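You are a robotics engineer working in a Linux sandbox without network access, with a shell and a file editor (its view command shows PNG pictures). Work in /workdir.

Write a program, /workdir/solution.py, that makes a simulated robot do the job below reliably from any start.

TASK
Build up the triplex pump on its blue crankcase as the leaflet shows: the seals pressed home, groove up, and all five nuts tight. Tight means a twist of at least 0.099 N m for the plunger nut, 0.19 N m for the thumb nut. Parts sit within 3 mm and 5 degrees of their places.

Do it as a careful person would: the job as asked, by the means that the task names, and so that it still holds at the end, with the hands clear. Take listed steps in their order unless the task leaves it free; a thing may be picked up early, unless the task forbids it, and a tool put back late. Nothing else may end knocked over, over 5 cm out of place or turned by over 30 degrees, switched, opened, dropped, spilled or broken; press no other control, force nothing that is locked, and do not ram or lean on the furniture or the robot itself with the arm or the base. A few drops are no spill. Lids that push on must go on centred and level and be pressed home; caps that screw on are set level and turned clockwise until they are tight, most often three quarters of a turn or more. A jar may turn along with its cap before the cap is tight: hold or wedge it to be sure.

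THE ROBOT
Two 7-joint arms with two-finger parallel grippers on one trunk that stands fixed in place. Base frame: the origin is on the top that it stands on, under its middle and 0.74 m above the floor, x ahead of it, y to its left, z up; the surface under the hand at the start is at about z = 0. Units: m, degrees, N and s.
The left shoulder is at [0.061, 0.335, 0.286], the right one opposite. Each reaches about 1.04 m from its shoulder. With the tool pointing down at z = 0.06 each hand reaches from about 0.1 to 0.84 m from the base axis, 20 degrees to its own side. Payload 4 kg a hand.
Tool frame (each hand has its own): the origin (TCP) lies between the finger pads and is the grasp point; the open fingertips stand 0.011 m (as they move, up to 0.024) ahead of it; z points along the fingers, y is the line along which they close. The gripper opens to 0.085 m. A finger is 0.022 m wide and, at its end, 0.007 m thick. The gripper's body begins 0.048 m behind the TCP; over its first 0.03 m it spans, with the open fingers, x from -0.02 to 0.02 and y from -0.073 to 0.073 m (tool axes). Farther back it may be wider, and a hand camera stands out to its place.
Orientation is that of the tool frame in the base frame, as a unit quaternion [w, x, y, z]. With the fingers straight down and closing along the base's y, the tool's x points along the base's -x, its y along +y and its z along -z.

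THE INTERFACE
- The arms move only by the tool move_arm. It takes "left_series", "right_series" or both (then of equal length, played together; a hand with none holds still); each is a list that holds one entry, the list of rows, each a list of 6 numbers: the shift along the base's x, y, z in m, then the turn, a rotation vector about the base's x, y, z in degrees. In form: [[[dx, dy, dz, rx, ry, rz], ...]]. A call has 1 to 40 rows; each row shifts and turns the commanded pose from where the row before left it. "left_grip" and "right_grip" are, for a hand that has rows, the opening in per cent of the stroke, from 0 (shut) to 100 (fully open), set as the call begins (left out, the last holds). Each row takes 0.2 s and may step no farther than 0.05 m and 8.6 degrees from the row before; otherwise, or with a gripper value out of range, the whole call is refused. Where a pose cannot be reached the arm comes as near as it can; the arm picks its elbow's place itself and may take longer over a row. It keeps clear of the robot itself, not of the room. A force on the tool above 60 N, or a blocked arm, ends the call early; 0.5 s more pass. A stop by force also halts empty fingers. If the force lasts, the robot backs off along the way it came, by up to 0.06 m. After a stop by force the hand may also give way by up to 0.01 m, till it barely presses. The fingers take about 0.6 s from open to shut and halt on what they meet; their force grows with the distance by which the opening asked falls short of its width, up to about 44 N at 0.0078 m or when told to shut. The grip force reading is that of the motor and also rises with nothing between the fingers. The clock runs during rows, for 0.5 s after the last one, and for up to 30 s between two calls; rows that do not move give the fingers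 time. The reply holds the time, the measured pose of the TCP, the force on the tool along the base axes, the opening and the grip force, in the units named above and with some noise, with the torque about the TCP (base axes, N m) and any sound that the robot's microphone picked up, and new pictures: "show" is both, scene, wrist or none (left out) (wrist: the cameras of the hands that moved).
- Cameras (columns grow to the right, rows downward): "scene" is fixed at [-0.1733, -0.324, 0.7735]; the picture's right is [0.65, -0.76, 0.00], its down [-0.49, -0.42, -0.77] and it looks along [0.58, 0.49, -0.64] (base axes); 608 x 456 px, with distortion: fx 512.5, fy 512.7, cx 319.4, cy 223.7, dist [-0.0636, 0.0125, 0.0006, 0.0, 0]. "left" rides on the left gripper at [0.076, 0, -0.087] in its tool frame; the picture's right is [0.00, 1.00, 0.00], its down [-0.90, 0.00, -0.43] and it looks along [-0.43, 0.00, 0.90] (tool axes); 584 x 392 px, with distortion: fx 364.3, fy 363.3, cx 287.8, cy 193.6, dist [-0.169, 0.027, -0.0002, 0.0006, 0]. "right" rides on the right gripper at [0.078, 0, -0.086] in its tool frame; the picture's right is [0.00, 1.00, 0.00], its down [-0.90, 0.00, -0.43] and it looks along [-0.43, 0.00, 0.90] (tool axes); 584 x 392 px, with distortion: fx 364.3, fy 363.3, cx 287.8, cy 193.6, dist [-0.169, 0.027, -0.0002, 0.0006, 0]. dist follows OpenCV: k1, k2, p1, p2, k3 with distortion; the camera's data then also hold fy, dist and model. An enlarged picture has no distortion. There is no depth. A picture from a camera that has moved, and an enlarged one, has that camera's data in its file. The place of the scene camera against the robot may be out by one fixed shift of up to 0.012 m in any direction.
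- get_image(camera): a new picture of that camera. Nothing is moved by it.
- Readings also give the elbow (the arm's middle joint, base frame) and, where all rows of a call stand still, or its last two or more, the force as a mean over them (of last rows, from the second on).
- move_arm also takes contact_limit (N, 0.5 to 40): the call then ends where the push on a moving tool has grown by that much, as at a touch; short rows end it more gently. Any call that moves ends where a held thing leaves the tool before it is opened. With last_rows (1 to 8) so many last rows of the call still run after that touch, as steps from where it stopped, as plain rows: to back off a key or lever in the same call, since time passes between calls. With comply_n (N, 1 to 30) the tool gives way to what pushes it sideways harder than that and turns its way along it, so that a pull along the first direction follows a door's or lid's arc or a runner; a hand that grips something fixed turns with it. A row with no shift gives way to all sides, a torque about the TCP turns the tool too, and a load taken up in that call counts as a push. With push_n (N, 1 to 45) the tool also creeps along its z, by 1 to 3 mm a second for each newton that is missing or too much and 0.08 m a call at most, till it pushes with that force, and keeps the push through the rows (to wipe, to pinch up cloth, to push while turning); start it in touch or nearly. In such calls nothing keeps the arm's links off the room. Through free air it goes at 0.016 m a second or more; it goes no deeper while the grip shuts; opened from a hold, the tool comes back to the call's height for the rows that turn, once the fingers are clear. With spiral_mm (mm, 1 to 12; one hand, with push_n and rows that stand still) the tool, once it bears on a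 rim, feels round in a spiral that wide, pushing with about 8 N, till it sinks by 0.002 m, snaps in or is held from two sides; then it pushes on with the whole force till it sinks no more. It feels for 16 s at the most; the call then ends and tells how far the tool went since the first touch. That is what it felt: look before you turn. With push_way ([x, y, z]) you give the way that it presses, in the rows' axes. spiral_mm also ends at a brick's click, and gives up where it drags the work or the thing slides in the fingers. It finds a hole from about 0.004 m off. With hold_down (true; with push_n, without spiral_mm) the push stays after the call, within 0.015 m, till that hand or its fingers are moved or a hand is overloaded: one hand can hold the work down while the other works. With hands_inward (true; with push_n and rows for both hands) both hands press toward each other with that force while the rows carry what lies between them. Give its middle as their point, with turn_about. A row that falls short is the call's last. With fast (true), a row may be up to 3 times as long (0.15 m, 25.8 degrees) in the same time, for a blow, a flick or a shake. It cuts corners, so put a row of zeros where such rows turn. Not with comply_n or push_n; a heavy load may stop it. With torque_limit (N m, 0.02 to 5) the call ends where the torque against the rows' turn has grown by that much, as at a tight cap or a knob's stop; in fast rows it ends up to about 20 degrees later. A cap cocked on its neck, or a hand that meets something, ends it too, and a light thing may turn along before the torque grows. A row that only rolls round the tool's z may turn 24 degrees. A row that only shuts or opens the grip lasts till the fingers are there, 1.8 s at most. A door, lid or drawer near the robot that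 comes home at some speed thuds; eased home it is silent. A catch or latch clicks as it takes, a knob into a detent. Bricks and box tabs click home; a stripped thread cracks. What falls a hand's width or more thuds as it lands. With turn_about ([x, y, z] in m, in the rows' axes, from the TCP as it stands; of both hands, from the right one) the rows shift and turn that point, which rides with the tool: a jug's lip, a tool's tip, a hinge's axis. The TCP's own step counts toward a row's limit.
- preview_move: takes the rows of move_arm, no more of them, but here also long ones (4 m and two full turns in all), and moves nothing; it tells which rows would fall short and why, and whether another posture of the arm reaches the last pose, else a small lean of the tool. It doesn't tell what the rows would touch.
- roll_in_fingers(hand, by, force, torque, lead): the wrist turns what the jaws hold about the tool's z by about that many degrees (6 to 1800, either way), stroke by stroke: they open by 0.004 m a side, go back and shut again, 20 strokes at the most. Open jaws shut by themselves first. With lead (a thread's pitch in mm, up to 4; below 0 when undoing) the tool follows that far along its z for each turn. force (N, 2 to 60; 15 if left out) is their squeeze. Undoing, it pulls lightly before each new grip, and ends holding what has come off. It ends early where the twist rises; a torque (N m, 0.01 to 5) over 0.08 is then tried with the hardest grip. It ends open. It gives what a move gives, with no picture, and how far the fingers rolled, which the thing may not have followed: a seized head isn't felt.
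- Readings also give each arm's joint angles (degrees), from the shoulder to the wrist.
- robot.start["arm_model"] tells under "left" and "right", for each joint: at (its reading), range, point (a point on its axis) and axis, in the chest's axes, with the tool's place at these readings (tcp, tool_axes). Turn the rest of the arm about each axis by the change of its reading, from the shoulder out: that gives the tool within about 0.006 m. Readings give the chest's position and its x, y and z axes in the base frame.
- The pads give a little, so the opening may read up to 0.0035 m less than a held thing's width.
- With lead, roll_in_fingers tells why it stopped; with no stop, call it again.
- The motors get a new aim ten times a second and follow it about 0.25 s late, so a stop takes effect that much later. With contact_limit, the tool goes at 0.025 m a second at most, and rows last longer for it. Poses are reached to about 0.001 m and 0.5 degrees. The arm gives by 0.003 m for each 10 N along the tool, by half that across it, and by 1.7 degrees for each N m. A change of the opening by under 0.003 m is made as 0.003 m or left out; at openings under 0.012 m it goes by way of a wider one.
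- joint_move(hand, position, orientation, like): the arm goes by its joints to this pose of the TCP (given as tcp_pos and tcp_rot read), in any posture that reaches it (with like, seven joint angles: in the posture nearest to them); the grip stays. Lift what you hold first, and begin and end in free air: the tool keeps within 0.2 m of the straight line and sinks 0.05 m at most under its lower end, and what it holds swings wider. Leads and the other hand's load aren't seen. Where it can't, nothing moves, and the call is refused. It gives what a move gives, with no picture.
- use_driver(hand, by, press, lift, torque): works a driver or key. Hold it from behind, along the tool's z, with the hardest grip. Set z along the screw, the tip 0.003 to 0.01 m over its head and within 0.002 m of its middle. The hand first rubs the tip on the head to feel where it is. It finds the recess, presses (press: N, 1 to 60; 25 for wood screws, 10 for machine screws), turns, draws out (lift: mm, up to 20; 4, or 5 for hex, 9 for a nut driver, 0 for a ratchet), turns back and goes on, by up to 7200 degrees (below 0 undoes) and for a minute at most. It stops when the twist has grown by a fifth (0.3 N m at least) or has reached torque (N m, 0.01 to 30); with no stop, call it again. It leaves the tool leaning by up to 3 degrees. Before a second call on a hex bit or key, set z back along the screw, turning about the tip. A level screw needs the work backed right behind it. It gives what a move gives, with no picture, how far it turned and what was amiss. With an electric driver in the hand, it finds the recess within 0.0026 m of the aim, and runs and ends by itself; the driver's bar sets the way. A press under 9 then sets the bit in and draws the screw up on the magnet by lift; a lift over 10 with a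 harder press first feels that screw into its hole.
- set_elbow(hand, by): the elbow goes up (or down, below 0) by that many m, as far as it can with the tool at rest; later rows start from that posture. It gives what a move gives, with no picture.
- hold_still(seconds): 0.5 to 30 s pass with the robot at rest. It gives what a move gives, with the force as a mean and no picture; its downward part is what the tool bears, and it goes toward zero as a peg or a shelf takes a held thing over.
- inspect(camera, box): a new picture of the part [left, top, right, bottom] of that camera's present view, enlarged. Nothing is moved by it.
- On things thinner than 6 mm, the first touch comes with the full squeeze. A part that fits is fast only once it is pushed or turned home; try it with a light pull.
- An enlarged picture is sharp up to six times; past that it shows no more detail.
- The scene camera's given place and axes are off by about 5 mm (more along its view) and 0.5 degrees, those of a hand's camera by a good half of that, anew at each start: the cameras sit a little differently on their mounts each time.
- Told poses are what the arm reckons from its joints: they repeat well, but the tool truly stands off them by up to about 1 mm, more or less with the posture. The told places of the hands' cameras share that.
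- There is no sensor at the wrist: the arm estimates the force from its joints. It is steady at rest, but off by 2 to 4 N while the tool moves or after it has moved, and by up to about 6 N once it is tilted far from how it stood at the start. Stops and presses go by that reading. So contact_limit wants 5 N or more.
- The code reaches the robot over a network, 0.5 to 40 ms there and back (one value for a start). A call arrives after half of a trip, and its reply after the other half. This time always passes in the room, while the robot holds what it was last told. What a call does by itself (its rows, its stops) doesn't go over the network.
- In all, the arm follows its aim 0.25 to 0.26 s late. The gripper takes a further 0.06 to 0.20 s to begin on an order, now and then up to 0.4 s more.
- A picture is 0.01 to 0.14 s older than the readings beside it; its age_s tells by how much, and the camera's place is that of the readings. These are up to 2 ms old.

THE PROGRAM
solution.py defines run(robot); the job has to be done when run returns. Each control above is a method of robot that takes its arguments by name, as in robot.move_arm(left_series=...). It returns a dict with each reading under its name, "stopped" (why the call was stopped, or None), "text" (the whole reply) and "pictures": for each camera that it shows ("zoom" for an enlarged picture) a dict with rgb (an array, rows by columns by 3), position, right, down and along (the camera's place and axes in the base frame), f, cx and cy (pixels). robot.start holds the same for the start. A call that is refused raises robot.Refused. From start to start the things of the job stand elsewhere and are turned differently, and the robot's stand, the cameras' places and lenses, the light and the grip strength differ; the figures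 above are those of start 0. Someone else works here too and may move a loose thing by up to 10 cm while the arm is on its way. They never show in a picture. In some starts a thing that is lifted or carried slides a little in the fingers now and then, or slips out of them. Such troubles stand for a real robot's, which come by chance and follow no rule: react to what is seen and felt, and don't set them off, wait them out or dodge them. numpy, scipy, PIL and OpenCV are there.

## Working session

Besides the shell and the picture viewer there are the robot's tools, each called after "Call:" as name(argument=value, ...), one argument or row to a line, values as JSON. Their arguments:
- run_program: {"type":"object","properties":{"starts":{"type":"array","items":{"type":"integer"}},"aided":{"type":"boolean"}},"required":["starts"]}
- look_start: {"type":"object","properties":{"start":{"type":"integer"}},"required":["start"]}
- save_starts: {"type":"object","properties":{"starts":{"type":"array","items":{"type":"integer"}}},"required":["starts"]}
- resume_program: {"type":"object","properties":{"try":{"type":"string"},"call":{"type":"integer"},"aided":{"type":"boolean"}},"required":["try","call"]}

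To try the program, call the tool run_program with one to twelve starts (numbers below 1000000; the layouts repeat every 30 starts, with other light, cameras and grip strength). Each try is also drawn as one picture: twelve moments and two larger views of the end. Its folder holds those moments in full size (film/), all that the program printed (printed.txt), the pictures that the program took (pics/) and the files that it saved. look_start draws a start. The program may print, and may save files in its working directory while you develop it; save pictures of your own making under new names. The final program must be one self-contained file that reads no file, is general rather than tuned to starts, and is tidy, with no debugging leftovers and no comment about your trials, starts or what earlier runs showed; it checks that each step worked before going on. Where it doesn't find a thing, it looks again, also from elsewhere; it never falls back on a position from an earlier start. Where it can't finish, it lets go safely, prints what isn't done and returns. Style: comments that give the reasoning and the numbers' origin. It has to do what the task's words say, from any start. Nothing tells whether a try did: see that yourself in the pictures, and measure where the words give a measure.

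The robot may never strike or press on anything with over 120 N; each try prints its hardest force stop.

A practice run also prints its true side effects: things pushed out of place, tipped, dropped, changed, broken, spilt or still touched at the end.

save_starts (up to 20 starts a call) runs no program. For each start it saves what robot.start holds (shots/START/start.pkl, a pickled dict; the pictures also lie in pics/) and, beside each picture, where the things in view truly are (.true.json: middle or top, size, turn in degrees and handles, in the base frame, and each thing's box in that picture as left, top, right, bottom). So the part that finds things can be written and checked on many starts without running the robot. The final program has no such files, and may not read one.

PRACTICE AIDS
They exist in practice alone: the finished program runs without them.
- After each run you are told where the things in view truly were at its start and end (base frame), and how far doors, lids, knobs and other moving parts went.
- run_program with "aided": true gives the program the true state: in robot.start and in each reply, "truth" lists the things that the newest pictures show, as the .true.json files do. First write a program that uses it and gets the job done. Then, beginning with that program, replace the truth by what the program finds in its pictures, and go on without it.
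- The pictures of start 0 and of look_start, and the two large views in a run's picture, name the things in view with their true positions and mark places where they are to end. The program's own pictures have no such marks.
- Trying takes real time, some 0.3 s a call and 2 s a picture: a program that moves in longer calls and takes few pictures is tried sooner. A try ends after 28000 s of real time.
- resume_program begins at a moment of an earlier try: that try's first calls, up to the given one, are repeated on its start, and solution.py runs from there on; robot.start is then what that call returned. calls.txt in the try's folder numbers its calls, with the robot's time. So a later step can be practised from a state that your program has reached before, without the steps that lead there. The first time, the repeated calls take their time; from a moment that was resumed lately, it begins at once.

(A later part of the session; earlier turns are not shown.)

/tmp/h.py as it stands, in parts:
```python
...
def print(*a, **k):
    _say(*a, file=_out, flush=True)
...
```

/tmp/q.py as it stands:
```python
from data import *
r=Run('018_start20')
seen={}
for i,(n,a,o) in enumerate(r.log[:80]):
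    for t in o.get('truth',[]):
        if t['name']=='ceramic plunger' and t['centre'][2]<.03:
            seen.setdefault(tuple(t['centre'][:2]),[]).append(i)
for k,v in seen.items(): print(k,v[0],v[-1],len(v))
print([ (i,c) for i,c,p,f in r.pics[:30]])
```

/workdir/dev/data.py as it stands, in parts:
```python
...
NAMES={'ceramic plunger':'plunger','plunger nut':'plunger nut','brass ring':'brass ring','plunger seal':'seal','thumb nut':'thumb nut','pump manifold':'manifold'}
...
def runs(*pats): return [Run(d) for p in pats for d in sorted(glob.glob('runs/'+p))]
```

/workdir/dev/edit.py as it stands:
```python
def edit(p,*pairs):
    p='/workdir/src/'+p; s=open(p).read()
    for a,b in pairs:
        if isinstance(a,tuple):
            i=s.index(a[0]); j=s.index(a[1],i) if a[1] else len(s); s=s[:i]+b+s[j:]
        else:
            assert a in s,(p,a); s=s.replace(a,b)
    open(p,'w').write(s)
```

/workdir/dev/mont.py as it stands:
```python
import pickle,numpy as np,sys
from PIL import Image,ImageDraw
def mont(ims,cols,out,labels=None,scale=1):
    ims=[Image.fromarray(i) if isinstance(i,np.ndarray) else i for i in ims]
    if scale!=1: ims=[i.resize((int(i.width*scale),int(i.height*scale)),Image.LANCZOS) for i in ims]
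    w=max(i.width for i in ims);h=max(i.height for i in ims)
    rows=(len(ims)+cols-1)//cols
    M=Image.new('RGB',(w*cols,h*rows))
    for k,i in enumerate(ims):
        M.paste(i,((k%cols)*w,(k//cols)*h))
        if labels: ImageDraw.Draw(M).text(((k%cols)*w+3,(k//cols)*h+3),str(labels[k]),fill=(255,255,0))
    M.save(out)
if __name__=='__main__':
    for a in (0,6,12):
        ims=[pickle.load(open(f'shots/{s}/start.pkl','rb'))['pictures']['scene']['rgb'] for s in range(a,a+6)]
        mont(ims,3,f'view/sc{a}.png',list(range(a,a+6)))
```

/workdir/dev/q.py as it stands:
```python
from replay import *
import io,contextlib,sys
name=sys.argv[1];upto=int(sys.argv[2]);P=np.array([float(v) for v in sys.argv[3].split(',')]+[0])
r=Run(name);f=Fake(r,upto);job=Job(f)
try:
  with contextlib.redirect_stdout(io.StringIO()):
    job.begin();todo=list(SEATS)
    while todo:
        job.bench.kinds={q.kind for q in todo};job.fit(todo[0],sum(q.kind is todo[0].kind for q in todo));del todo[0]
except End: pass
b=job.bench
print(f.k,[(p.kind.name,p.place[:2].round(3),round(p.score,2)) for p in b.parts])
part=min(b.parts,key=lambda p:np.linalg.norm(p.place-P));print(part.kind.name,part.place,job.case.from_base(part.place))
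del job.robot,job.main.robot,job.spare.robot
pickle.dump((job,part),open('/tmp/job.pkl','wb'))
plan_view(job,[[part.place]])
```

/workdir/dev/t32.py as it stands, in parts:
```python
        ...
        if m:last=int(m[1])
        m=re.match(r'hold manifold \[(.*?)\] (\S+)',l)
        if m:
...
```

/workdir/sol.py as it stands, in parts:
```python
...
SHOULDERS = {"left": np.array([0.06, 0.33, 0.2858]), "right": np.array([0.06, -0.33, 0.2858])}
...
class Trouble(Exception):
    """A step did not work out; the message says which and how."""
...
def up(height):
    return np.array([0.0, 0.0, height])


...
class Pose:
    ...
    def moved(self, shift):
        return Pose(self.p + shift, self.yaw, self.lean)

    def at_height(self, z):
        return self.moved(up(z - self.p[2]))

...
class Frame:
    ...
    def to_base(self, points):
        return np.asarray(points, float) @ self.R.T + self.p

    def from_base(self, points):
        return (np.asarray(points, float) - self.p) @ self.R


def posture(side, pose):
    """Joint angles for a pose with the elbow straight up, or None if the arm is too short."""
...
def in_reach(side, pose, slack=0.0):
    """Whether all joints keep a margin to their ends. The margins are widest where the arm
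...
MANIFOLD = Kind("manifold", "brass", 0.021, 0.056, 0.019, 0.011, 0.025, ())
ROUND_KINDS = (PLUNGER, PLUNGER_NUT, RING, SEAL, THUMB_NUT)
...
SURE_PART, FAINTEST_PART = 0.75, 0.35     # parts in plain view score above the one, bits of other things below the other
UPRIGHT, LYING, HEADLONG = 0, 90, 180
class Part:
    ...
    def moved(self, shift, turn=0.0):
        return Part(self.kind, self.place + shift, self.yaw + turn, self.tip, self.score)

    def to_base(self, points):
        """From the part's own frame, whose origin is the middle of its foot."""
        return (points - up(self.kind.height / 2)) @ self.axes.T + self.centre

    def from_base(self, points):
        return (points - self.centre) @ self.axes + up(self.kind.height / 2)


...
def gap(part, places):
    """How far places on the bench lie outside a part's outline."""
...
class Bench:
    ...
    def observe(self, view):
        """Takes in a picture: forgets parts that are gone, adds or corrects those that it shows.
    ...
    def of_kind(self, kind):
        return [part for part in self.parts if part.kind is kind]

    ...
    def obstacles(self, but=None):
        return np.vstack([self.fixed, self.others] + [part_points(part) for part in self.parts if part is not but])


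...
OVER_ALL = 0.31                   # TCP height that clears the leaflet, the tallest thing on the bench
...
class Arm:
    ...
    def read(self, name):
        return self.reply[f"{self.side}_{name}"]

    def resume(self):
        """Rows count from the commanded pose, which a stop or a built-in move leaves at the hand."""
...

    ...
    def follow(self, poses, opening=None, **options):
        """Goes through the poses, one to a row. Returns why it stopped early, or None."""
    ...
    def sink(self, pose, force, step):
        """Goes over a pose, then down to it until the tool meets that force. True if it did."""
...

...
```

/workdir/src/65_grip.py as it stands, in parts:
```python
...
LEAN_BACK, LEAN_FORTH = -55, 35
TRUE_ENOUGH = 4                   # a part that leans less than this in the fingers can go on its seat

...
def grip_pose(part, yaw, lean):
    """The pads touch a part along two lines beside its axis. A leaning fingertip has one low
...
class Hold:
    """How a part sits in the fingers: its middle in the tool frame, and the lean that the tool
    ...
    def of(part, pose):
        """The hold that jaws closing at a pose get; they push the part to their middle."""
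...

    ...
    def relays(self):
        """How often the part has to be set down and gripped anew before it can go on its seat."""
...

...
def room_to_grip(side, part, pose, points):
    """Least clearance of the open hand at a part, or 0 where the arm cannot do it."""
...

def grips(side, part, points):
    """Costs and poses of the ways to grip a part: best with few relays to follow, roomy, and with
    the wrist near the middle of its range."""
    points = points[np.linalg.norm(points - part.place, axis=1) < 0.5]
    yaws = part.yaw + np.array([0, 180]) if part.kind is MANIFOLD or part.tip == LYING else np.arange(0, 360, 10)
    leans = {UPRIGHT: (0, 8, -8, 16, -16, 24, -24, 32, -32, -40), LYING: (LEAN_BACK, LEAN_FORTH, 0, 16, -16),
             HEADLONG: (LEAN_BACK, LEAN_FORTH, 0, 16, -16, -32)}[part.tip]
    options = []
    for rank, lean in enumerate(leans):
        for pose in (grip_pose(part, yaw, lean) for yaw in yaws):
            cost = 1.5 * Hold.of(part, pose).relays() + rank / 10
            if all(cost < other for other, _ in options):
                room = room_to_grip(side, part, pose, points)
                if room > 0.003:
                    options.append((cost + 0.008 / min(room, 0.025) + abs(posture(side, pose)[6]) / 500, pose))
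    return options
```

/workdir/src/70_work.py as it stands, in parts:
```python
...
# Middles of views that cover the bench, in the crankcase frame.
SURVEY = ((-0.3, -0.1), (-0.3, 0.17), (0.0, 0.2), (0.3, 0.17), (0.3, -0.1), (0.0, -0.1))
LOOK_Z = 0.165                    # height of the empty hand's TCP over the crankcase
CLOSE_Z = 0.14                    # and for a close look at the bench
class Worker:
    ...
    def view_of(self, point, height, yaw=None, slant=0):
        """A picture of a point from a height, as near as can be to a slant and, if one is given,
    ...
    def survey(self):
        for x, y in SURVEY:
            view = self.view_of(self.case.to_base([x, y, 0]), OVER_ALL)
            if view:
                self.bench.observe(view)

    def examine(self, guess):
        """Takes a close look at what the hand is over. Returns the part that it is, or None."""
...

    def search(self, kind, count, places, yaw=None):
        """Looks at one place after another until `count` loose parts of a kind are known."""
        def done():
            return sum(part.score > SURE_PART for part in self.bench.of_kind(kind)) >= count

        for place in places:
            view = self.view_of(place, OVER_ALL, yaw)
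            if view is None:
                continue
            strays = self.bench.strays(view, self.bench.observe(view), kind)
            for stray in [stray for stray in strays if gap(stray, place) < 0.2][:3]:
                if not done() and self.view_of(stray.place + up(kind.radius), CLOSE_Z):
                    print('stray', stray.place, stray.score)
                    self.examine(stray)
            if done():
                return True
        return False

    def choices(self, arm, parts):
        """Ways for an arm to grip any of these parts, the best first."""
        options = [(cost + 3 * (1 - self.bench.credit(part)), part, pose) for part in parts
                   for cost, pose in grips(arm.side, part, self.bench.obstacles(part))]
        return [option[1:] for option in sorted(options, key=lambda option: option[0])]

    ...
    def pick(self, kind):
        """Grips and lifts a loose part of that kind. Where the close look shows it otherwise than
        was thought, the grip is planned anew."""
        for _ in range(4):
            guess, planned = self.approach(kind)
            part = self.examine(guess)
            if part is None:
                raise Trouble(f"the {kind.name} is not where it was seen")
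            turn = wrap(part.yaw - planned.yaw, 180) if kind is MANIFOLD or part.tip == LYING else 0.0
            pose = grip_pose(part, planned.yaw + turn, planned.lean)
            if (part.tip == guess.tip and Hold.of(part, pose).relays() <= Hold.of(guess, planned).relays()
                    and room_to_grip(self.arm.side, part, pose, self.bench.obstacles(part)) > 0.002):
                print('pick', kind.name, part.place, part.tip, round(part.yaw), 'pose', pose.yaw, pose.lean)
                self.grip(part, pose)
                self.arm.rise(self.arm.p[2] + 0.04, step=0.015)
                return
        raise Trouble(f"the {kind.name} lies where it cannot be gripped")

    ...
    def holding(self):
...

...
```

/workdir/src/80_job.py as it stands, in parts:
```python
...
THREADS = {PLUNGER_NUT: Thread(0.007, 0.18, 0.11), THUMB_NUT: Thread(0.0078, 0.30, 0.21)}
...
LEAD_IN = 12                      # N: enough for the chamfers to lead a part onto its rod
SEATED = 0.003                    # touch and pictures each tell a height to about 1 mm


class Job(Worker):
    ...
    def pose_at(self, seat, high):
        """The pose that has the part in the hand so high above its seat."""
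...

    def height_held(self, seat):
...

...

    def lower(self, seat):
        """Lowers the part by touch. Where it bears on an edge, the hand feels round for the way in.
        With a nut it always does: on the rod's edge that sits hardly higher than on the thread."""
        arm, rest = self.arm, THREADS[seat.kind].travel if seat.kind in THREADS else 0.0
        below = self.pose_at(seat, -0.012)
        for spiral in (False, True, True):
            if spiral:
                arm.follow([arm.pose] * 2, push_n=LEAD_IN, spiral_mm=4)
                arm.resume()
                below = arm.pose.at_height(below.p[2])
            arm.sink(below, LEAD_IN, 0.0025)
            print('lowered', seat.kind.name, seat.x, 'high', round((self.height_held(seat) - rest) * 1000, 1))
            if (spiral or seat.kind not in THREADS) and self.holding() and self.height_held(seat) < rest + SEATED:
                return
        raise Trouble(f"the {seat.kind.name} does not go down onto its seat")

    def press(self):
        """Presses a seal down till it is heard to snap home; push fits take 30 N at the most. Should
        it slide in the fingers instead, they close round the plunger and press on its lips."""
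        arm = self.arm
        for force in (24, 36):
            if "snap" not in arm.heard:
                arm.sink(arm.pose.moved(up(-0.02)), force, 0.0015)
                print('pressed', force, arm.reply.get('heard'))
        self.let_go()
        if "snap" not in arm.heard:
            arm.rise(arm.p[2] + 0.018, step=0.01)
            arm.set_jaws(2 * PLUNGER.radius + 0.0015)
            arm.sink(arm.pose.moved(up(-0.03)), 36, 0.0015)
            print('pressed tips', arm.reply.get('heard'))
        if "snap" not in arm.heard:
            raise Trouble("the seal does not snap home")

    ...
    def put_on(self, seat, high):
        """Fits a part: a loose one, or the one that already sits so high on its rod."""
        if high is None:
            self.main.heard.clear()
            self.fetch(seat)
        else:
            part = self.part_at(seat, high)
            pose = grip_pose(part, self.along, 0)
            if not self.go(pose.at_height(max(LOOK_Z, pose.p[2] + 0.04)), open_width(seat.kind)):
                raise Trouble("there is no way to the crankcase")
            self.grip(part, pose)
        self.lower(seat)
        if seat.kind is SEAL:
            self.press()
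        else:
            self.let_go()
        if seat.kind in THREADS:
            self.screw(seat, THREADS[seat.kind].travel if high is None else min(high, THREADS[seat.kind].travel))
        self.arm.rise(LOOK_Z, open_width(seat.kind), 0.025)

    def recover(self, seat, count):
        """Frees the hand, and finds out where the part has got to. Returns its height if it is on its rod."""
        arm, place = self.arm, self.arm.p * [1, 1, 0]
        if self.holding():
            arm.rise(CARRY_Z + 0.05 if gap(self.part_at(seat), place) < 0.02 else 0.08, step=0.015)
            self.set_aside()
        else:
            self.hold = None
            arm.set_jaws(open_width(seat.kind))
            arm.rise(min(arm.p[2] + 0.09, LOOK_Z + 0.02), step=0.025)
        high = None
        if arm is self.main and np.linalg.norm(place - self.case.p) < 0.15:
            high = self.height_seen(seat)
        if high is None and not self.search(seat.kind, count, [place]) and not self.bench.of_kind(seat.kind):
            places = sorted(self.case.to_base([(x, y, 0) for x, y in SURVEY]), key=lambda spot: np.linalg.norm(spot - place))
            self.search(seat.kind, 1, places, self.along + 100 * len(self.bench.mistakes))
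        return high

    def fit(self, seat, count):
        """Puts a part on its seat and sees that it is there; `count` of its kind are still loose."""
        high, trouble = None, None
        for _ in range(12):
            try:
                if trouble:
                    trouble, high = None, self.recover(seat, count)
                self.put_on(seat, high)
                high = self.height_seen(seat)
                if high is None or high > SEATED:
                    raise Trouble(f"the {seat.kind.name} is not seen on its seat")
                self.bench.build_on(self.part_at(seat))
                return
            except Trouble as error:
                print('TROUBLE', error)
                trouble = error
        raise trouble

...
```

```bash
cd /workdir && cat > dev/t40.py <<'EOF'
# first touch of each nut: height by touch, against the plunger/manifold touch of the same run; truth after release
from data import *
for r in runs(*sys.argv[1:]):
    s=r.side;L=open(r.d+'/debug.txt').read().split('\n');out=[]
    for k,l in enumerate(L):
        m=re.match(r'lowered (.*nut) (\S+) high (\S+)',l)
        if m and L[k-2].startswith('hold'):
            i=int(re.match(r'\s+#(\d+)',L[k-1])[1]);o=r.log[i][2];p0=np.array(o[s+'_tcp_pos'])
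            T=[t for t in o.get('truth',[]) if t['name'] in NAMES and np.hypot(*(np.array(t['centre'])-p0)[:2])<.012 and t['centre'][2]>.085]
            T.sort(key=lambda t:-t['centre'][2]);aim=np.array(r.log[i-3][2][s+'_tcp_pos'])
            out.append(f"{m[3]}"+(f"[{T[0]['foot_top_z'][0]*1000:.0f}]" if T and round(T[0]['foot_top_z'][0]*1000) not in (95,116,117) else ''))
    print(r.d[5:],*out)
EOF
python3 dev/t40.py '01[4578]_*' '020_*'; grep -n -B4 -A8 'get tight' runs/01[457]_*/debug.txt | cut -c1-220 | head -50
```

```text
014_start1 2.7
014_start13 1.3 1.7
014_start16
014_start4 2.6 3.0 3.8
015_start1 0.7 0.8 1.0 0.5 0.7
015_start16 1.4 1.8 3.1[97] 1.1
015_start2 0.6 0.4 -0.8 4.4[119] -0.6
015_start8 1.7 1.8 1.4 0.4 1.0
017_start12 1.1 3.0[97] 1.3 -0.8 -0.6
017_start17 1.1 1.2 1.3 0.1 0.3
017_start3 1.4 1.4 1.2 0.6 0.7
017_start5 2.7[97] 1.6 1.2 1.6 0.6 0.9
018_start20 1.0 1.5 0.6 0.1 -0.4
018_start4 0.7 1.0 0.9 -0.1 -0.4
018_start6 1.3 1.8 1.6 0.1 0.8
018_start7 0.8 1.5 1.6 0.9 0.4
020_start0 0.5 1.0 1.4 0.2 0.1
020_start10 0.7 0.5 0.8 0.3 -1.0
020_start11 1.7 1.4 1.1 0.5 -0.3
020_start13 1.1 1.1 1.3 -0.1 0.2
020_start14 1.0 1.5 1.1 -0.5 0.2
020_start16 1.7 1.2 2.1 0.2 1.0
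020_start22 0.7 1.5
020_start24 1.1 1.2 1.1 -0.2 0.2
020_start25 0.8 1.2 0.9 0.9 0.8
020_start27 0.8 1.4 0.6 1.2 0.2 0.8
020_start28 1.5 1.0 1.2 0.9 0.3
020_start9 1.2 1.4 0.9 0.5 0.4
runs/014_start1/debug.txt-277-   #285 move_ l1 t1277.5 p[0.3595 0.2304 0.1246] F[-0.5  0.4 11.4] Tz0.15 w0.0 q[-14  24 -42 124  25  40  44] 
runs/014_start1/debug.txt-278-   #286 roll_ l t1309.8 p[0.3593 0.2305 0.125 ] F[ 1.1  1.1 -3. ] Tz0.14 w0.0 q[-15  24 -43 124  26  41  41] the grip shut on nothing fingers rolled: 170.0 strokes: 3
runs/014_start1/debug.txt-279-   #287 move_ l1 t1310.5 p[0.3596 0.2305 0.1246] F[-1.5  2.   9.9] Tz0.16 w0.0 q[-15  24 -43 124  26  41  41] 
runs/014_start1/debug.txt-280-   #288 roll_ l t1332.2 p[0.3589 0.2314 0.1249] F[ 0.4 -0.7 -0.9] Tz0.18 w0.0 q[-12  23 -39 125  23  40  34] the grip shut on nothing fingers rolled: 170.0 strokes: 2
runs/014_start1/debug.txt:281:TROUBLE the plunger nut does not get tight
runs/014_start1/debug.txt-282-   #289 move_ l1 t1333.2 p[0.3589 0.2314 0.1248] F[ 0.5 -0.5 -0.5] Tz0.05 w0.032 q[-12  23 -39 125  23  40  34] 
runs/014_start1/debug.txt-283-   #290 move_ l3 t1334.3 p[0.3586 0.231  0.1849] F[ 1.6  0.7 -1.8] Tz0.03 w0.032 q[-18  15 -44 119  14  51  43] 
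runs/014_start1/debug.txt-284-   #291 move_ l15 t1337.9 p[0.3602 0.2303 0.1649] F[ 1.2 -1.  -1.3] Tz0.19 w0.032 q[ -3  15 -25 121   8  46 -27] 
runs/014_start1/debug.txt-285-seen plunger nut -0.04 [ 1.6894 -0.4957  5.0254] 88 0.78 home 86
runs/014_start1/debug.txt-286-   #294 move_ l17 t1342.1 p[0.36   0.2308 0.165 ] F[ 0.8  0.4 -2. ] Tz0.07 w0.032 q[-20  19 -47 121  19  47  51] 
runs/014_start1/debug.txt-287-   #295 move_ l11 t1344.8 p[0.3604 0.2303 0.1205] F[ 0.6 -0.5 -1.1] Tz0.36 w0.032 q[-14  24 -42 125  25  39  45] 
runs/014_start1/debug.txt-288-   #296 move_ l1 t1346.0 p[0.3599 0.2303 0.1205] F[ 0.1 -0.5 -0.6] Tz0.3 w0.016 q[-14  24 -42 125  25  39  45] 
runs/014_start1/debug.txt-289-   #297 move_ l10 t1347.7 p[0.3599 0.2303 0.1206] F[ 0.4 -0.8 -0.9] Tz0.34 w0.016 q[-14  24 -42 125  25  39  45] stopped in row 6 (left hand): the force on the tool changed by as much as was
--
runs/014_start1/debug.txt-308-   #315 move_ l1 t1465.5 p[0.3593 0.2307 0.1247] F[-3.   2.4  8.5] Tz0.13 w0.0 q[-18  25 -47 125  29  41  65] 
runs/014_start1/debug.txt-309-   #316 roll_ l t1479.1 p[0.3584 0.2316 0.1251] F[ 0.4  0.9 -2.8] Tz0.02 w0.0 q[-19  25 -49 125  30  41  69] the grip shut on nothing fingers rolled: 1.0 strokes: 1
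runs/014_start1/debug.txt-310-   #317 move_ l1 t1479.8 p[0.3589 0.2316 0.1247] F[-2.6  3.   8. ] Tz-0.02 w0.0 q[-19  26 -49 125  29  42  69] 
runs/014_start1/debug.txt-311-   #318 roll_ l t1499.5 p[0.359  0.2317 0.125 ] F[ 0.6  0.1 -2. ] Tz0.16 w0.0 q[-13  23 -40 124  24  40  36] the grip shut on nothing fingers rolled: 140.0 strokes: 2
runs/014_start1/debug.txt:312:TROUBLE the plunger nut does not get tight
runs/014_start1/debug.txt-313-   #319 move_ l1 t1500.7 p[0.359  0.2317 0.1249] F[ 0.3  0.3 -2.2] Tz0.08 w0.032 q[-13  23 -40 124  24  40  36] 
runs/014_start1/debug.txt-314-   #320 move_ l3 t1501.9 p[0.3583 0.2315 0.1856] F[ 1.9  0.3 -2.2] Tz0.0 w0.032 q[-20  16 -46 119  15  51  44] 
runs/014_start1/debug.txt-315-   #321 move_ l15 t1505.4 p[0.3598 0.2309 0.165 ] F[ 0.5 -0.2 -1. ] Tz0.21 w0.032 q[ -3  15 -26 121   9  46 -29] 
runs/014_start1/debug.txt-316-seen plunger nut -0.04 [ 1.7879 -0.111   5.1172] 98 0.87 home 91
runs/014_start1/debug.txt-317-   #324 move_ l17 t1509.7 p[0.36   0.2308 0.1651] F[ 0.1  0.  -2.8] Tz0.12 w0.032 q[-20  19 -48 121  19  47  50] 
runs/014_start1/debug.txt-318-   #325 move_ l11 t1512.4 p[0.3599 0.2305 0.1207] F[ 0.8 -0.1 -2.8] Tz0.13 w0.032 q[-14  24 -42 125  26  40  44] 
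runs/014_start1/debug.txt-319-   #326 move_ l1 t1513.6 p[0.36   0.2306 0.1205] F[ 0.7 -0.4 -2.9] Tz0.16 w0.016 q[-15  24 -42 125  26  39  44] 
runs/014_start1/debug.txt-320-   #327 move_ l10 t1515.2 p[0.36   0.2306 0.1205] F[ 0.6 -0.4 -2.6] Tz0.17 w0.016 q[-15  24 -42 125  26  39  44] stopped in row 5 (left hand): the force on the tool changed by as much as was
--
runs/014_start1/debug.txt-339-   #345 move_ l1 t1636.0 p[0.359  0.232  0.1245] F[-4.9  5.  12.7] Tz0.23 w0.0 q[-12  22 -38 125  22  39  34] 
runs/014_start1/debug.txt-340-   #346 roll_ l t1671.8 p[0.358  0.2304 0.125 ] F[ 1.2  0.7 -1.4] Tz0.1 w0.0129 q[-12  22 -39 125  23  39  43] it turns too hard, or the strokes slip, at about 0.03 N m fingers rolled: 181.0
runs/014_start1/debug.txt-341-   #347 move_ l1 t1672.6 p[0.3599 0.2306 0.123 ] F[-0.7  0.8  9.4] Tz0.25 w0.0139 q[-12  23 -39 125  23  39  43] 
runs/014_start1/debug.txt-342-   #348 roll_ l t1673.8 p[0.3601 0.2303 0.1249] F[ 1.4  0.3 -1.7] Tz0.04 w0.0 q[-13  23 -39 125  23  39  44] the grip shut on nothing fingers rolled: 0.0 strokes: 0
runs/014_start1/debug.txt:343:TROUBLE the plunger nut does not get tight
runs/014_start1/debug.txt-344-   #349 move_ l1 t1675.0 p[0.36   0.2303 0.1248] F[ 1.7  0.5 -1.6] Tz0.13 w0.032 q[-13  23 -39 125  23  39  44] 
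runs/014_start1/debug.txt-345-   #350 move_ l3 t1676.2 p[0.3594 0.2299 0.185 ] F[ 2.1  1.8 -2.3] Tz0.02 w0.032 q[-19  15 -45 119  14  50  52] 
runs/014_start1/debug.txt-346-   #351 move_ l16 t1679.9 p[0.3605 0.2304 0.1653] F[ 0.1  0.5 -0.8] Tz0.16 w0.032 q[ -2  15 -24 121   8  46 -27] 
runs/014_start1/debug.txt-347-seen plunger nut -0.04 [ 1.6443 -0.4436  4.9858] 95 0.84 home 88
runs/014_start1/debug.txt-348-   #354 move_ l17 t1684.2 p[0.3603 0.2299 0.1657] F[ 1.9 -0.2 -3. ] Tz0.11 w0.032 q[-18  18 -45 121  18  47  52] 
runs/014_start1/debug.txt-349-   #355 move_ l11 t1686.9 p[0.3596 0.2306 0.121 ] F[ 0.8 -0.1 -2.3] Tz0.25 w0.032 q[-13  24 -40 125  24  39  46] 
runs/014_start1/debug.txt-350-   #356 move_ l1 t1688.0 p[0.36   0.2306 0.1211] F[ 1.5 -0.1 -2. ] Tz0.23 w0.016 q[-13  24 -40 125  24  39  46] 
runs/014_start1/debug.txt-351-   #357 move_ l9 t1689.6 p[0.36   0.2306 0.1211] F[ 1.2 -0.4 -1.4] Tz0.26 w0.016 q[-13  24 -40 125  24  39  46] stopped in row 5 (left hand): the force on the tool changed by as much as was 
--
runs/014_start1/debug.txt-370-   #375 move_ l1 t1818.3 p[0.3597 0.2302 0.1244] F[-1.6  1.4 10.2] Tz0.11 w0.0 q[-20  26 -50 124  30  42  46] 
runs/014_start1/debug.txt-371-   #376 roll_ l t1850.9 p[0.3591 0.231  0.1249] F[-0.1 -0.1 -2.5] Tz0.16 w0.0 q[-16  24 -44 124  26  41  38] the grip shut on nothing fingers rolled: 160.0 strokes: 3
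runs/014_start1/debug.txt-372-   #377 move_ l1 t1851.6 p[0.3594 0.2309 0.1245] F[-4.7  2.1 13.9] Tz0.19 w0.0 q[-16  24 -44 124  26  41  38] 
runs/014_start1/debug.txt-373-   #378 roll_ l t1874.0 p[0.3575 0.2325 0.1252] F[ 0.5  0.5 -2.7] Tz0.13 w0.0 q[-20  26 -51 124  31  43  32] the grip shut on nothing fingers rolled: 180.0 strokes: 2
runs/014_start1/debug.txt:374:TROUBLE the plunger nut does not get tight
runs/014_start1/debug.txt-375-   #379 move_ l1 t1875.2 p[0.3574 0.2325 0.1252] F[ 0.5  0.4 -2.8] Tz0.21 w0.032 q[-20  26 -51 124  31  43  32] 
runs/014_start1/debug.txt-376-   #380 move_ l3 t1876.3 p[0.3567 0.2321 0.1844] F[ 1.7  0.8 -1.5] Tz-0.05 w0.032 q[-28  19 -58 119  21  52  42] 
runs/014_start1/debug.txt-377-   #381 move_ l15 t1879.9 p[0.4323 0.2558 0.3599] F[ 1.7  0.3 -2.6] Tz0.05 w0.032 q[-23  13 -43  86   9  85  -9] 
```

```bash
cd /workdir && cat > dev/t41.py <<'EOF'
from data import *
for r in runs(*sys.argv[1:]):
    s=r.side;L=open(r.d+'/debug.txt').read().split('\n');out=[]
    for k,l in enumerate(L):
        if l.startswith('hold manifold'): out.append(re.sub(r'\s+',' ',l[14:]))
        m=re.match(r'lowered manifold (\S+) high (\S+)',l)
        if m:
            i=int(re.match(r'\s+#(\d+)',L[k-1])[1]);o=r.log[i][2]
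            T=[t for t in o.get('truth',[]) if 'manifold' in t['name']]
            out.append(f"=> {m[2]} z{o[s+'_tcp_pos'][2]} F{o[s+'_contact_force'][2]}"+(f" {T[0]['foot_top_z']} {T[0]['tilt']}" if T else ''))
    print(r.d[5:],*out[-4:])
EOF
python3 dev/t41.py '01[578]_*' '020_*' | cut -c1-250
```

```text
015_start1 [ 0.0296 -0. 17.0001] 0.3 slid [ 0.2427 -0.1768 0.4711] 0.2 share 0.3 => 0.1 z0.1031 F-4.8 [0.058, 0.114] 0
015_start16 [-0.9253 -0. 16.2975] -0.2 slid [ 1.2097 -0.8873 -0.2551] -0.4 share 0.33 => -0.1 z0.1022 F-2.0 [0.058, 0.114] 0
015_start2 [ 0.9199 -0. 18.5965] 0.2 slid [ 0.616 -0.0172 0.5268] -0.8 share 0.28 => -0.0 z0.1046 F-2.2 [0.058, 0.114] 0
015_start8 [-0.184 0. 18.0999] -0.0 slid [ 0.1088 -0.273 -0.7544] -0.8 share 0.33 => -0.4 z0.1037 F-2.9 [0.058, 0.114] 0
017_start12 [-1.4086 -0. 17.7954] -0.2 slid [0.3075 0.3209 0.4044] -0.4 share 0.43 => -0.5 z0.1037 F-5.3 [0.058, 0.114] 0
017_start17 [ 0.7368 0. 17.5004] -0.0 slid [-0.1307 -0.3896 0.5693] -0.9 share 0.45 => -0.3 z0.1038 F-2.0 [0.058, 0.114] 0
017_start3 [-0.1935 0. 17.9 ] 0.0 slid [-0.3926 -0.0232 -0.6622] -0.8 share 0.44 => 0.7 z0.1039 F-6.8 [0.058, 0.114] 0
017_start5 [-1.3141 -0. 17.3912] -0.4 slid [-0.4151 0.5151 0.3253] 0.2 share 0.56 => 48.0 z0.1517 F-2.8 [0.106, 0.162] 0 => -1.0 z0.1027 F-3.0 [0.058, 0.114] 0
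018_start20 [-0.3725 -0. 17.902 ] 0.3 slid [0.3804 1.3699 0.2439] -0.9 share 0.46 => -0.5 z0.1036 F-2.4 [0.058, 0.114] 0
018_start4 [ 0.1938 -0. 17.7995] 0.2 slid [-0.495 -1.3377 0.1831] -0.8 share 0.44 => 0.0 z0.104 F0.3 [0.058, 0.114] 0
018_start6 [-0.0439 0. 19.2003] 0.2 slid [ 0.0652 -0.3112 1.3786] 1.7 share 0.46 => 3.9 z0.1105 F-3.3 [0.058, 0.114] 0 => 2.7 z0.1092 F-4.5 [0.058, 0.114] 0
018_start7 [ 0.3014 0. 18.7997] 0.1 slid [-0.9828 -0.3728 -0.4582] -0.7 share 0.44 => 0.6 z0.1049 F-3.0 [0.058, 0.114] 0
020_start0 [ 0.844 0. 18.1954] 0.3 slid [-1.032 -0.4572 0.1944] 0.3 share 0.45 => -0.1 z0.1043 F-4.0 [0.058, 0.114] 0
020_start10 [ 0.4818 0. 18.3001] -0.0 slid [-0.1414 -0.207 0.8711] -0.4 share 0.45 => -0.8 z0.1044 F-4.6 [0.058, 0.114] 0
020_start11 [-0.604 -0. 18.4982] -0.2 slid [ 0.0493 -0.1231 0.3633] 0.3 share 0.5 => -0.1 z0.1048 F-0.4 [0.058, 0.114] 0
020_start13 [ 0.2721 0. 18.0007] -0.1 slid [-0.5977 -0.3831 0.4816] 0.0 share 0.46 => -0.4 z0.1041 F-1.7 [0.058, 0.114] 0
020_start14 [-0.017 -0. 18.7 ] -0.1 slid [0.577 0.1746 1.1854] 1.7 share 0.43 => 3.8 z0.1097 F-1.8 [0.058, 0.114] 0 => 2.9 z0.1088 F-1.0 [0.058, 0.114] 0
020_start16 [-0.7107 -0. 18.297 ] -0.3 slid [ 1.0759 -0.6194 -0.5851] -0.8 share 0.43 => 0.2 z0.1039 F-2.6 [0.058, 0.114] 0
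020_start22
020_start24 [ 0.1716 -0. 19.2998] 0.1 slid [-1.2682 0.9759 0.3809] -0.8 share 0.4 => -0.5 z0.1052 F-0.7 [0.058, 0.114] 0
020_start25 [-0.3971 -0. 18.1982] -0.3 slid [-0.2671 -0.7907 -0.1287] -0.2 share 0.47 => 0.1 z0.1042 F-2.0 [0.058, 0.114] 0
020_start27 [-0.0253 -0. 18.1001] -0.3 slid [-0.5714 -0.7155 -0.1366] -0.2 share 0.43 => -0.1 z0.1039 F-3.8 [0.058, 0.114] 0
020_start28 [ 0.2303 -0. 18.1001] -0.0 slid [ 0.0407 0.7318 -0.2674] -0.5 share 0.44 => 0.3 z0.1041 F-4.3 [0.058, 0.114] 0
020_start9 [ 0.039 -0. 18.1 ] -0.0 slid [ 0.0386 -0.0129 -0.1682] -0.8 share 0.42 => 0.4 z0.1043 F-3.1 [0.058, 0.114] 0
```

```bash
cd /workdir && cat > dev/e.py <<'EOF'
from edit import edit
edit('65_grip.py',
('''TRUE_ENOUGH = 4 ''','''ASIDE = 0.006                     # a part may sit this far from the middle of the pads
TRUE_ENOUGH = 4 '''),
(("def grips(side, part, points):",None),'''def placed_grip(side, part, yaw, lean, points):
    """Clearance and pose of the grip with that yaw and lean. Where room is short, an upright hand
    stands aside by as much as its pads allow."""
    pose = grip_pose(part, yaw, lean)
    options = [(room_to_grip(side, part, pose, points), pose)]
    if options[0][0] < ASIDE and lean == 0 and part.tip != LYING and in_reach(side, pose, 0.2):
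        for shifted in (pose.moved(way * ASIDE * pose.R[:, 0]) for way in (-1, 1)):
            options.append((min(room_to_grip(side, part, shifted, points), ASIDE), shifted))
    return max(options, key=lambda option: option[0])


def grips(side, part, points):
    """Costs and poses of the ways to grip a part: best with few relays to follow, roomy, and with
    the wrist near the middle of its range."""
    points = points[np.linalg.norm(points - part.place, axis=1) < 0.5]
    yaws = part.yaw + np.array([0, 180]) if part.kind is MANIFOLD or part.tip == LYING else np.arange(0, 360, 10)
    leans = {UPRIGHT: (0, 8, -8, 16, -16, 24, -24, 32, -32, -40), LYING: (LEAN_BACK, LEAN_FORTH, 0, 16, -16),
             HEADLONG: (LEAN_BACK, LEAN_FORTH, 0, 16, -16, -32)}[part.tip]
    options = []
    for rank, lean in enumerate(leans):
        for yaw in yaws:
            cost = 1.5 * Hold.of(part, grip_pose(part, yaw, lean)).relays() + rank / 10
            if all(cost < other for other, _ in options):
                room, pose = placed_grip(side, part, yaw, lean, points)
                if room > 0.003:
                    options.append((cost + 0.008 / min(room, 0.025) + abs(posture(side, pose)[6]) / 500, pose))
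    return options
'''))
edit('70_work.py',
('''            pose = grip_pose(part, planned.yaw + turn, planned.lean)
            if (part.tip == guess.tip and Hold.of(part, pose).relays() <= Hold.of(guess, planned).relays()
                    and room_to_grip(self.arm.side, part, pose, self.bench.obstacles(part)) > 0.002):
''','''            room, pose = placed_grip(self.arm.side, part, planned.yaw + turn, planned.lean, self.bench.obstacles(part))
            if room > 0.002 and part.tip == guess.tip and Hold.of(part, pose).relays() <= Hold.of(guess, planned).relays():
'''))
EOF
python3 dev/e.py; ./build.sh dev/harness.py; time python3 dev/t38.py 8
```

```text
3015 cases; spare 45 none 36
0 plunger nut moved NONE [0.572 0.286] [ 0.115 -0.211]
0 seal moved NONE [0.582 0.189] [ 0.018 -0.22 ]
1 plunger nut moved NONE [0.561 0.412] [ 0.141 -0.202]
2 brass ring moved NONE [0.103 0.411] [0.142 0.207]
2 thumb nut moved NONE [0.116 0.376] [0.107 0.194]
2 thumb nut moved NONE [-0.009  0.379] [0.11  0.319]
2 thumb nut moved NONE [0.072 0.329] [0.06  0.238]
3 plunger nut moved NONE [0.124 0.364] [0.144 0.237]
3 plunger nut moved NONE [0.099 0.411] [0.19  0.262]
3 thumb nut moved NONE [0.06 0.41] [0.189 0.301]
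4 plunger moved NONE [ 0.096 -0.323] [0.186 0.271]
5 plunger moved NONE [0.621 0.377] [ 0.209 -0.26 ]
5 plunger moved NONE [0.661 0.369] [ 0.201 -0.3  ]
5 plunger moved NONE [0.096 0.404] [0.234 0.266]
6 plunger moved NONE [0.582 0.28 ] [ 0.11  -0.222]
6 plunger nut moved NONE [ 0.536 -0.016] [-0.186 -0.176]
6 manifold moved NONE [ 0.601 -0.138] [-0.308 -0.241]
8 seal moved NONE [ 0.779 -0.454] [-0.442 -0.069]
10 plunger nut moved NONE [0.105 0.398] [0.177 0.255]
11 thumb nut moved NONE [0.566 0.256] [ 0.084 -0.206]
11 thumb nut moved NONE [0.574 0.213] [ 0.041 -0.213]
12 plunger nut moved NONE [ 0.546 -0.07 ] [-0.007 -0.177]
12 brass ring moved NONE [ 0.405 -0.065] [ 0.097 -0.081]
13 plunger nut moved NONE [0.274 0.223] [0.004 0.086]
13 thumb nut moved NONE [0.122 0.353] [0.134 0.238]
16 plunger moved NONE [ 0.521 -0.059] [-0.029 -0.215]
16 plunger moved NONE [ 0.489 -0.031] [ 0.013 -0.212]
16 plunger moved NONE [ 0.499 -0.035] [ 0.003 -0.216]
16 plunger own spare [ 0.024 -0.114] [0.282 0.176]
16 brass ring own spare [ 0.245 -0.23 ] [0.045 0.101]
17 plunger nut moved NONE [ 0.489 -0.113] [ 0.006 -0.105]
22 plunger moved NONE [ 0.072 -0.269] [0.188 0.298]
22 plunger moved NONE [ 0.079 -0.269] [0.183 0.294]
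24 manifold moved NONE [ 0.596 -0.148] [-0.097 -0.157]
25 thumb nut moved NONE [0.006 0.034] [0.35  0.131]
27 thumb nut own spare [ 0.142 -0.316] [0.107 0.284]
27 thumb nut moved NONE [ 0.062 -0.352] [0.138 0.365]
27 thumb nut moved NONE [ 0.124 -0.362] [0.088 0.329]
27 thumb nut moved NONE [ 0.08  -0.314] [0.153 0.326]
real	1m51.118s
user	3m15.602s
sys	0m18.064s
```

```bash
cd /workdir && cat > dev/t42.py <<'EOF'
# moves by the other person
from data import *
for r in runs(*sys.argv[1:]):
    known=[];s=r.side;first=None
    picks=[]
    for i,(n,a,o) in enumerate(r.log):
        T=[t for t in o.get('truth',[]) if t['name'] in NAMES and t['centre'][2]<.03]
        held=any(0.01<o.get(h+'_width',0)<0.046 and o.get(h+'_finger_force',0)>15 for h in SHOULDERS)
        for t in T:
            c=np.array(t['centre'][:2])
            if any(k[0]==t['name'] and np.hypot(*(k[1]-c))<.02 for k in known): continue
            known.append((t['name'],c,i))
            near=min(np.hypot(*(np.array(oo[h+'_tcp_pos'][:2])-c)) for _,_,oo in r.log[max(0,i-3):i+1] for h in SHOULDERS if h+'_tcp_pos' in oo) if any('left_tcp_pos' in oo or 'right_tcp_pos' in oo for _,_,oo in r.log[max(0,i-3):i+1]) else 9
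            if i>33 and near>.025:
                others=[np.hypot(*(np.array(u['centre'][:2])-c)) for u in T if u is not t]
                print(r.d[5:],i,t['name'],c,'tilt',t['tilt'],'case',r.case.from_base([*c,0])[:2].round(3),'from hand %.3f'%near,'nearest %.3f'%min(others,default=9))
EOF
python3 dev/t42.py '01[45789]_*' '020_*' | cut -c1-150
```

```text
015_start1 295 plunger seal [0.215 0.124] tilt 0 case [-0.145  0.145] from hand 0.071 nearest 0.215
015_start16 227 brass ring [ 0.261 -0.356] tilt 0 case [-0.056  0.179] from hand 0.064 nearest 0.127
015_start8 213 brass ring [ 0.324 -0.35 ] tilt 0 case [-0.046  0.178] from hand 0.054 nearest 0.080
017_start3 251 plunger seal [0.466 0.316] tilt 0 case [ 0.096 -0.105] from hand 0.095 nearest 0.080
017_start5 111 plunger nut [0.107 0.453] tilt 90 case [0.283 0.255] from hand 0.388 nearest 0.161
017_start5 122 plunger nut [0.237 0.233] tilt 0 case [0.064 0.124] from hand 0.087 nearest 0.075
018_start4 251 plunger seal [ 0.421 -0.388] tilt 0 case [-0.091  0.088] from hand 0.071 nearest 0.133
018_start4 385 thumb nut [ 0.585 -0.308] tilt 7 case [-0.151 -0.084] from hand 0.048 nearest 9.000
018_start6 154 plunger nut [0.066 0.209] tilt 0 case [0.039 0.294] from hand 0.097 nearest 0.119
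018_start7 209 brass ring [0.133 0.11 ] tilt 0 case [-0.059  0.228] from hand 0.063 nearest 0.146
019_start22 71 plunger seal [ 0.405 -0.552] tilt 90 case [-0.247  0.263] from hand 0.033 nearest 0.120
019_start24 99 plunger seal [ 0.541 -0.48 ] tilt 0 case [-0.292  0.116] from hand 0.092 nearest 0.054
019_start9 35 plunger seal [0.232 0.02 ] tilt 0 case [-0.15   0.128] from hand 0.062 nearest 0.053
020_start10 135 plunger nut [0.258 0.459] tilt 0 case [0.238 0.102] from hand 0.080 nearest 0.068
020_start10 362 thumb nut [0.381 0.417] tilt 109 case [ 0.197 -0.021] from hand 0.064 nearest 0.105
020_start14 126 plunger nut [0.116 0.101] tilt 0 case [-0.069  0.244] from hand 0.058 nearest 0.088
020_start24 136 plunger nut [ 0.269 -0.222] tilt 0 case [0.083 0.126] from hand 0.087 nearest 0.061
020_start27 190 plunger nut [ 0.374 -0.219] tilt 162 case [0.011 0.051] from hand 0.058 nearest 0.064
020_start27 191 plunger nut [ 0.325 -0.268] tilt 90 case [0.012 0.12 ] from hand 0.122 nearest 0.035
020_start27 192 plunger nut [ 0.212 -0.27 ] tilt 90 case [0.091 0.201] from hand 0.205 nearest 0.084
020_start28 263 plunger seal [ 0.57  -0.374] tilt 0 case [-0.238  0.021] from hand 0.047 nearest 0.139
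```

```bash
cd /workdir && cat > dev/e.py <<'EOF'
from edit import edit
edit('70_work.py',
(("    def search(self, kind, count, places, yaw=None):","    def choices(self, arm, parts):"),'''    def search(self, kind, places, done, yaw=None):
        """Looks at one place after another, and closely at strays of a kind there, until `done()`."""
        for place in places:
            view = self.view_of(place, OVER_ALL, yaw)
            if view is None:
                continue
            strays = self.bench.strays(view, self.bench.observe(view), kind)
            for stray in [stray for stray in strays if gap(stray, place) < 0.2][:3]:
                if not done() and self.view_of(stray.place + up(kind.radius), CLOSE_Z):
                    print('stray', stray.place, stray.score)
                    self.examine(stray)
            if done():
                return

    def find_again(self, kind, count, place, yaw):
        """Looks round a place for all `count` loose parts of a kind. If then none can be gripped,
        it looks at the whole bench, from a new side: that also shows more of the room round them."""
        def all_known():
            return sum(part.score > SURE_PART for part in self.bench.of_kind(kind)) >= count

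        def one_to_grip():
            return any(self.choices(arm, self.bench.of_kind(kind)) for arm in (self.main, self.spare))

        self.search(kind, [place], all_known)
        if not one_to_grip():
            places = [part.place for part in self.bench.of_kind(kind) if part.score > SURE_PART]
            places += sorted(self.case.to_base(SURVEY), key=lambda spot: np.linalg.norm(spot - place))
            self.search(kind, places, one_to_grip, yaw)

'''),
("SURVEY = ((-0.3, -0.1), (-0.3, 0.17), (0.0, 0.2), (0.3, 0.17), (0.3, -0.1), (0.0, -0.1))",
 "SURVEY = ((-0.3, -0.1, 0), (-0.3, 0.17, 0), (0.0, 0.2, 0), (0.3, 0.17, 0), (0.3, -0.1, 0), (0.0, -0.1, 0))"),
('''        for x, y in SURVEY:
            view = self.view_of(self.case.to_base([x, y, 0]), OVER_ALL)''','''        for place in self.case.to_base(SURVEY):
            view = self.view_of(place, OVER_ALL)'''))
edit('80_job.py',
(("    def lower(self, seat):","    def press(self):"),'''    def lower(self, seat):
        """Lowers the part by touch. Where it bears on an edge, the hand feels round for the way in."""
        arm, below = self.arm, self.pose_at(seat, -0.012)
        highest = THREADS[seat.kind].travel + ON_ROD_END if seat.kind in THREADS else ON_EDGE
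        for spiral in (False, True, True):
            if spiral:
                arm.follow([arm.pose] * 2, push_n=8, spiral_mm=4)
                arm.resume()
                below = arm.pose.at_height(below.p[2])
            arm.sink(below, LEAD_IN, 0.0025)
            print('lowered', seat.kind.name, seat.x, 'high', round((self.height_held(seat) - (THREADS[seat.kind].travel if seat.kind in THREADS else 0)) * 1000, 1))
            if self.holding() and self.height_held(seat) < highest:
                return
        raise Trouble(f"the {seat.kind.name} does not go down onto its seat")

'''),
('''SEATED = 0.003                    # touch and pictures each tell a height to about 1 mm
''','''# Touch and pictures each tell a height to about 1 mm.
ON_ROD_END = 0.002                # a nut that bears on the rod's end is 3 mm higher than on the thread
ON_EDGE = 0.006                   # any other part that is caught on an edge is 9 mm too high at least
SEATED = 0.003                    # as the task allows
'''),
("def recover(self, seat, count):","def recover(self, seat, count, attempt):"),
(("        if high is None and not self.search(","        return high"),'''        if high is None:
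            self.find_again(seat.kind, count, place, self.along + 100 * attempt)
'''),
("        for _ in range(12):\n            try:","        for attempt in range(12):\n            try:"),
("self.recover(seat, count)","self.recover(seat, count, attempt)"))
EOF
python3 dev/e.py; ./build.sh dev/harness.py; python3 dev/q.py 020_start22 157 0.434,-0.104 | tail -1; cat > dev/q4.py <<'EOF'
from replay import *
job,part=pickle.load(open('/tmp/job.pkl','rb'));b=job.bench
K={k.name:k for k in (*ROUND_KINDS,MANIFOLD)}
for p in b.parts+b.built: p.kind=K[p.kind.name]
for a in (job.main,job.spare):
    for c,q in grips(a.side,part,b.obstacles(part)): print(a.side,round(c,2),q.yaw,q.lean,job.case.from_base(q.p),room_to_grip(a.side,part,q,b.obstacles(part)))
EOF
python3 dev/q4.py
```

```text
plunger nut [ 0.4369 -0.1029  0.    ] [ 0.0476 -0.0769  0.0002]
right 2.37 60.0 0.0 [ 0.0492 -0.0827  0.0284] 0.003861208950824672
right 2.19 210.0 0.0 [ 0.0461 -0.0827  0.0284] 0.00366449959247426
right 1.35 220.0 0.0 [ 0.0471 -0.0829  0.0284] 0.007462103880688152
right 1.37 230.0 0.0 [ 0.0481 -0.0829  0.0284] 0.007694067230952235
right 2.13 240.0 0.0 [ 0.0492 -0.0827  0.0284] 0.003861208950824681
left 1.5 50.0 0.0 [ 0.0481 -0.0829  0.0284] 0.007694067230952232
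left 2.22 60.0 0.0 [ 0.0492 -0.0827  0.0284] 0.003861208950824672
left 2.34 210.0 0.0 [ 0.0461 -0.0827  0.0284] 0.00366449959247426
left 1.51 220.0 0.0 [ 0.0471 -0.0829  0.0284] 0.007462103880688152
left 1.53 230.0 0.0 [ 0.0481 -0.0829  0.0284] 0.007694067230952235
left 2.29 240.0 0.0 [ 0.0492 -0.0827  0.0284] 0.003861208950824681
```

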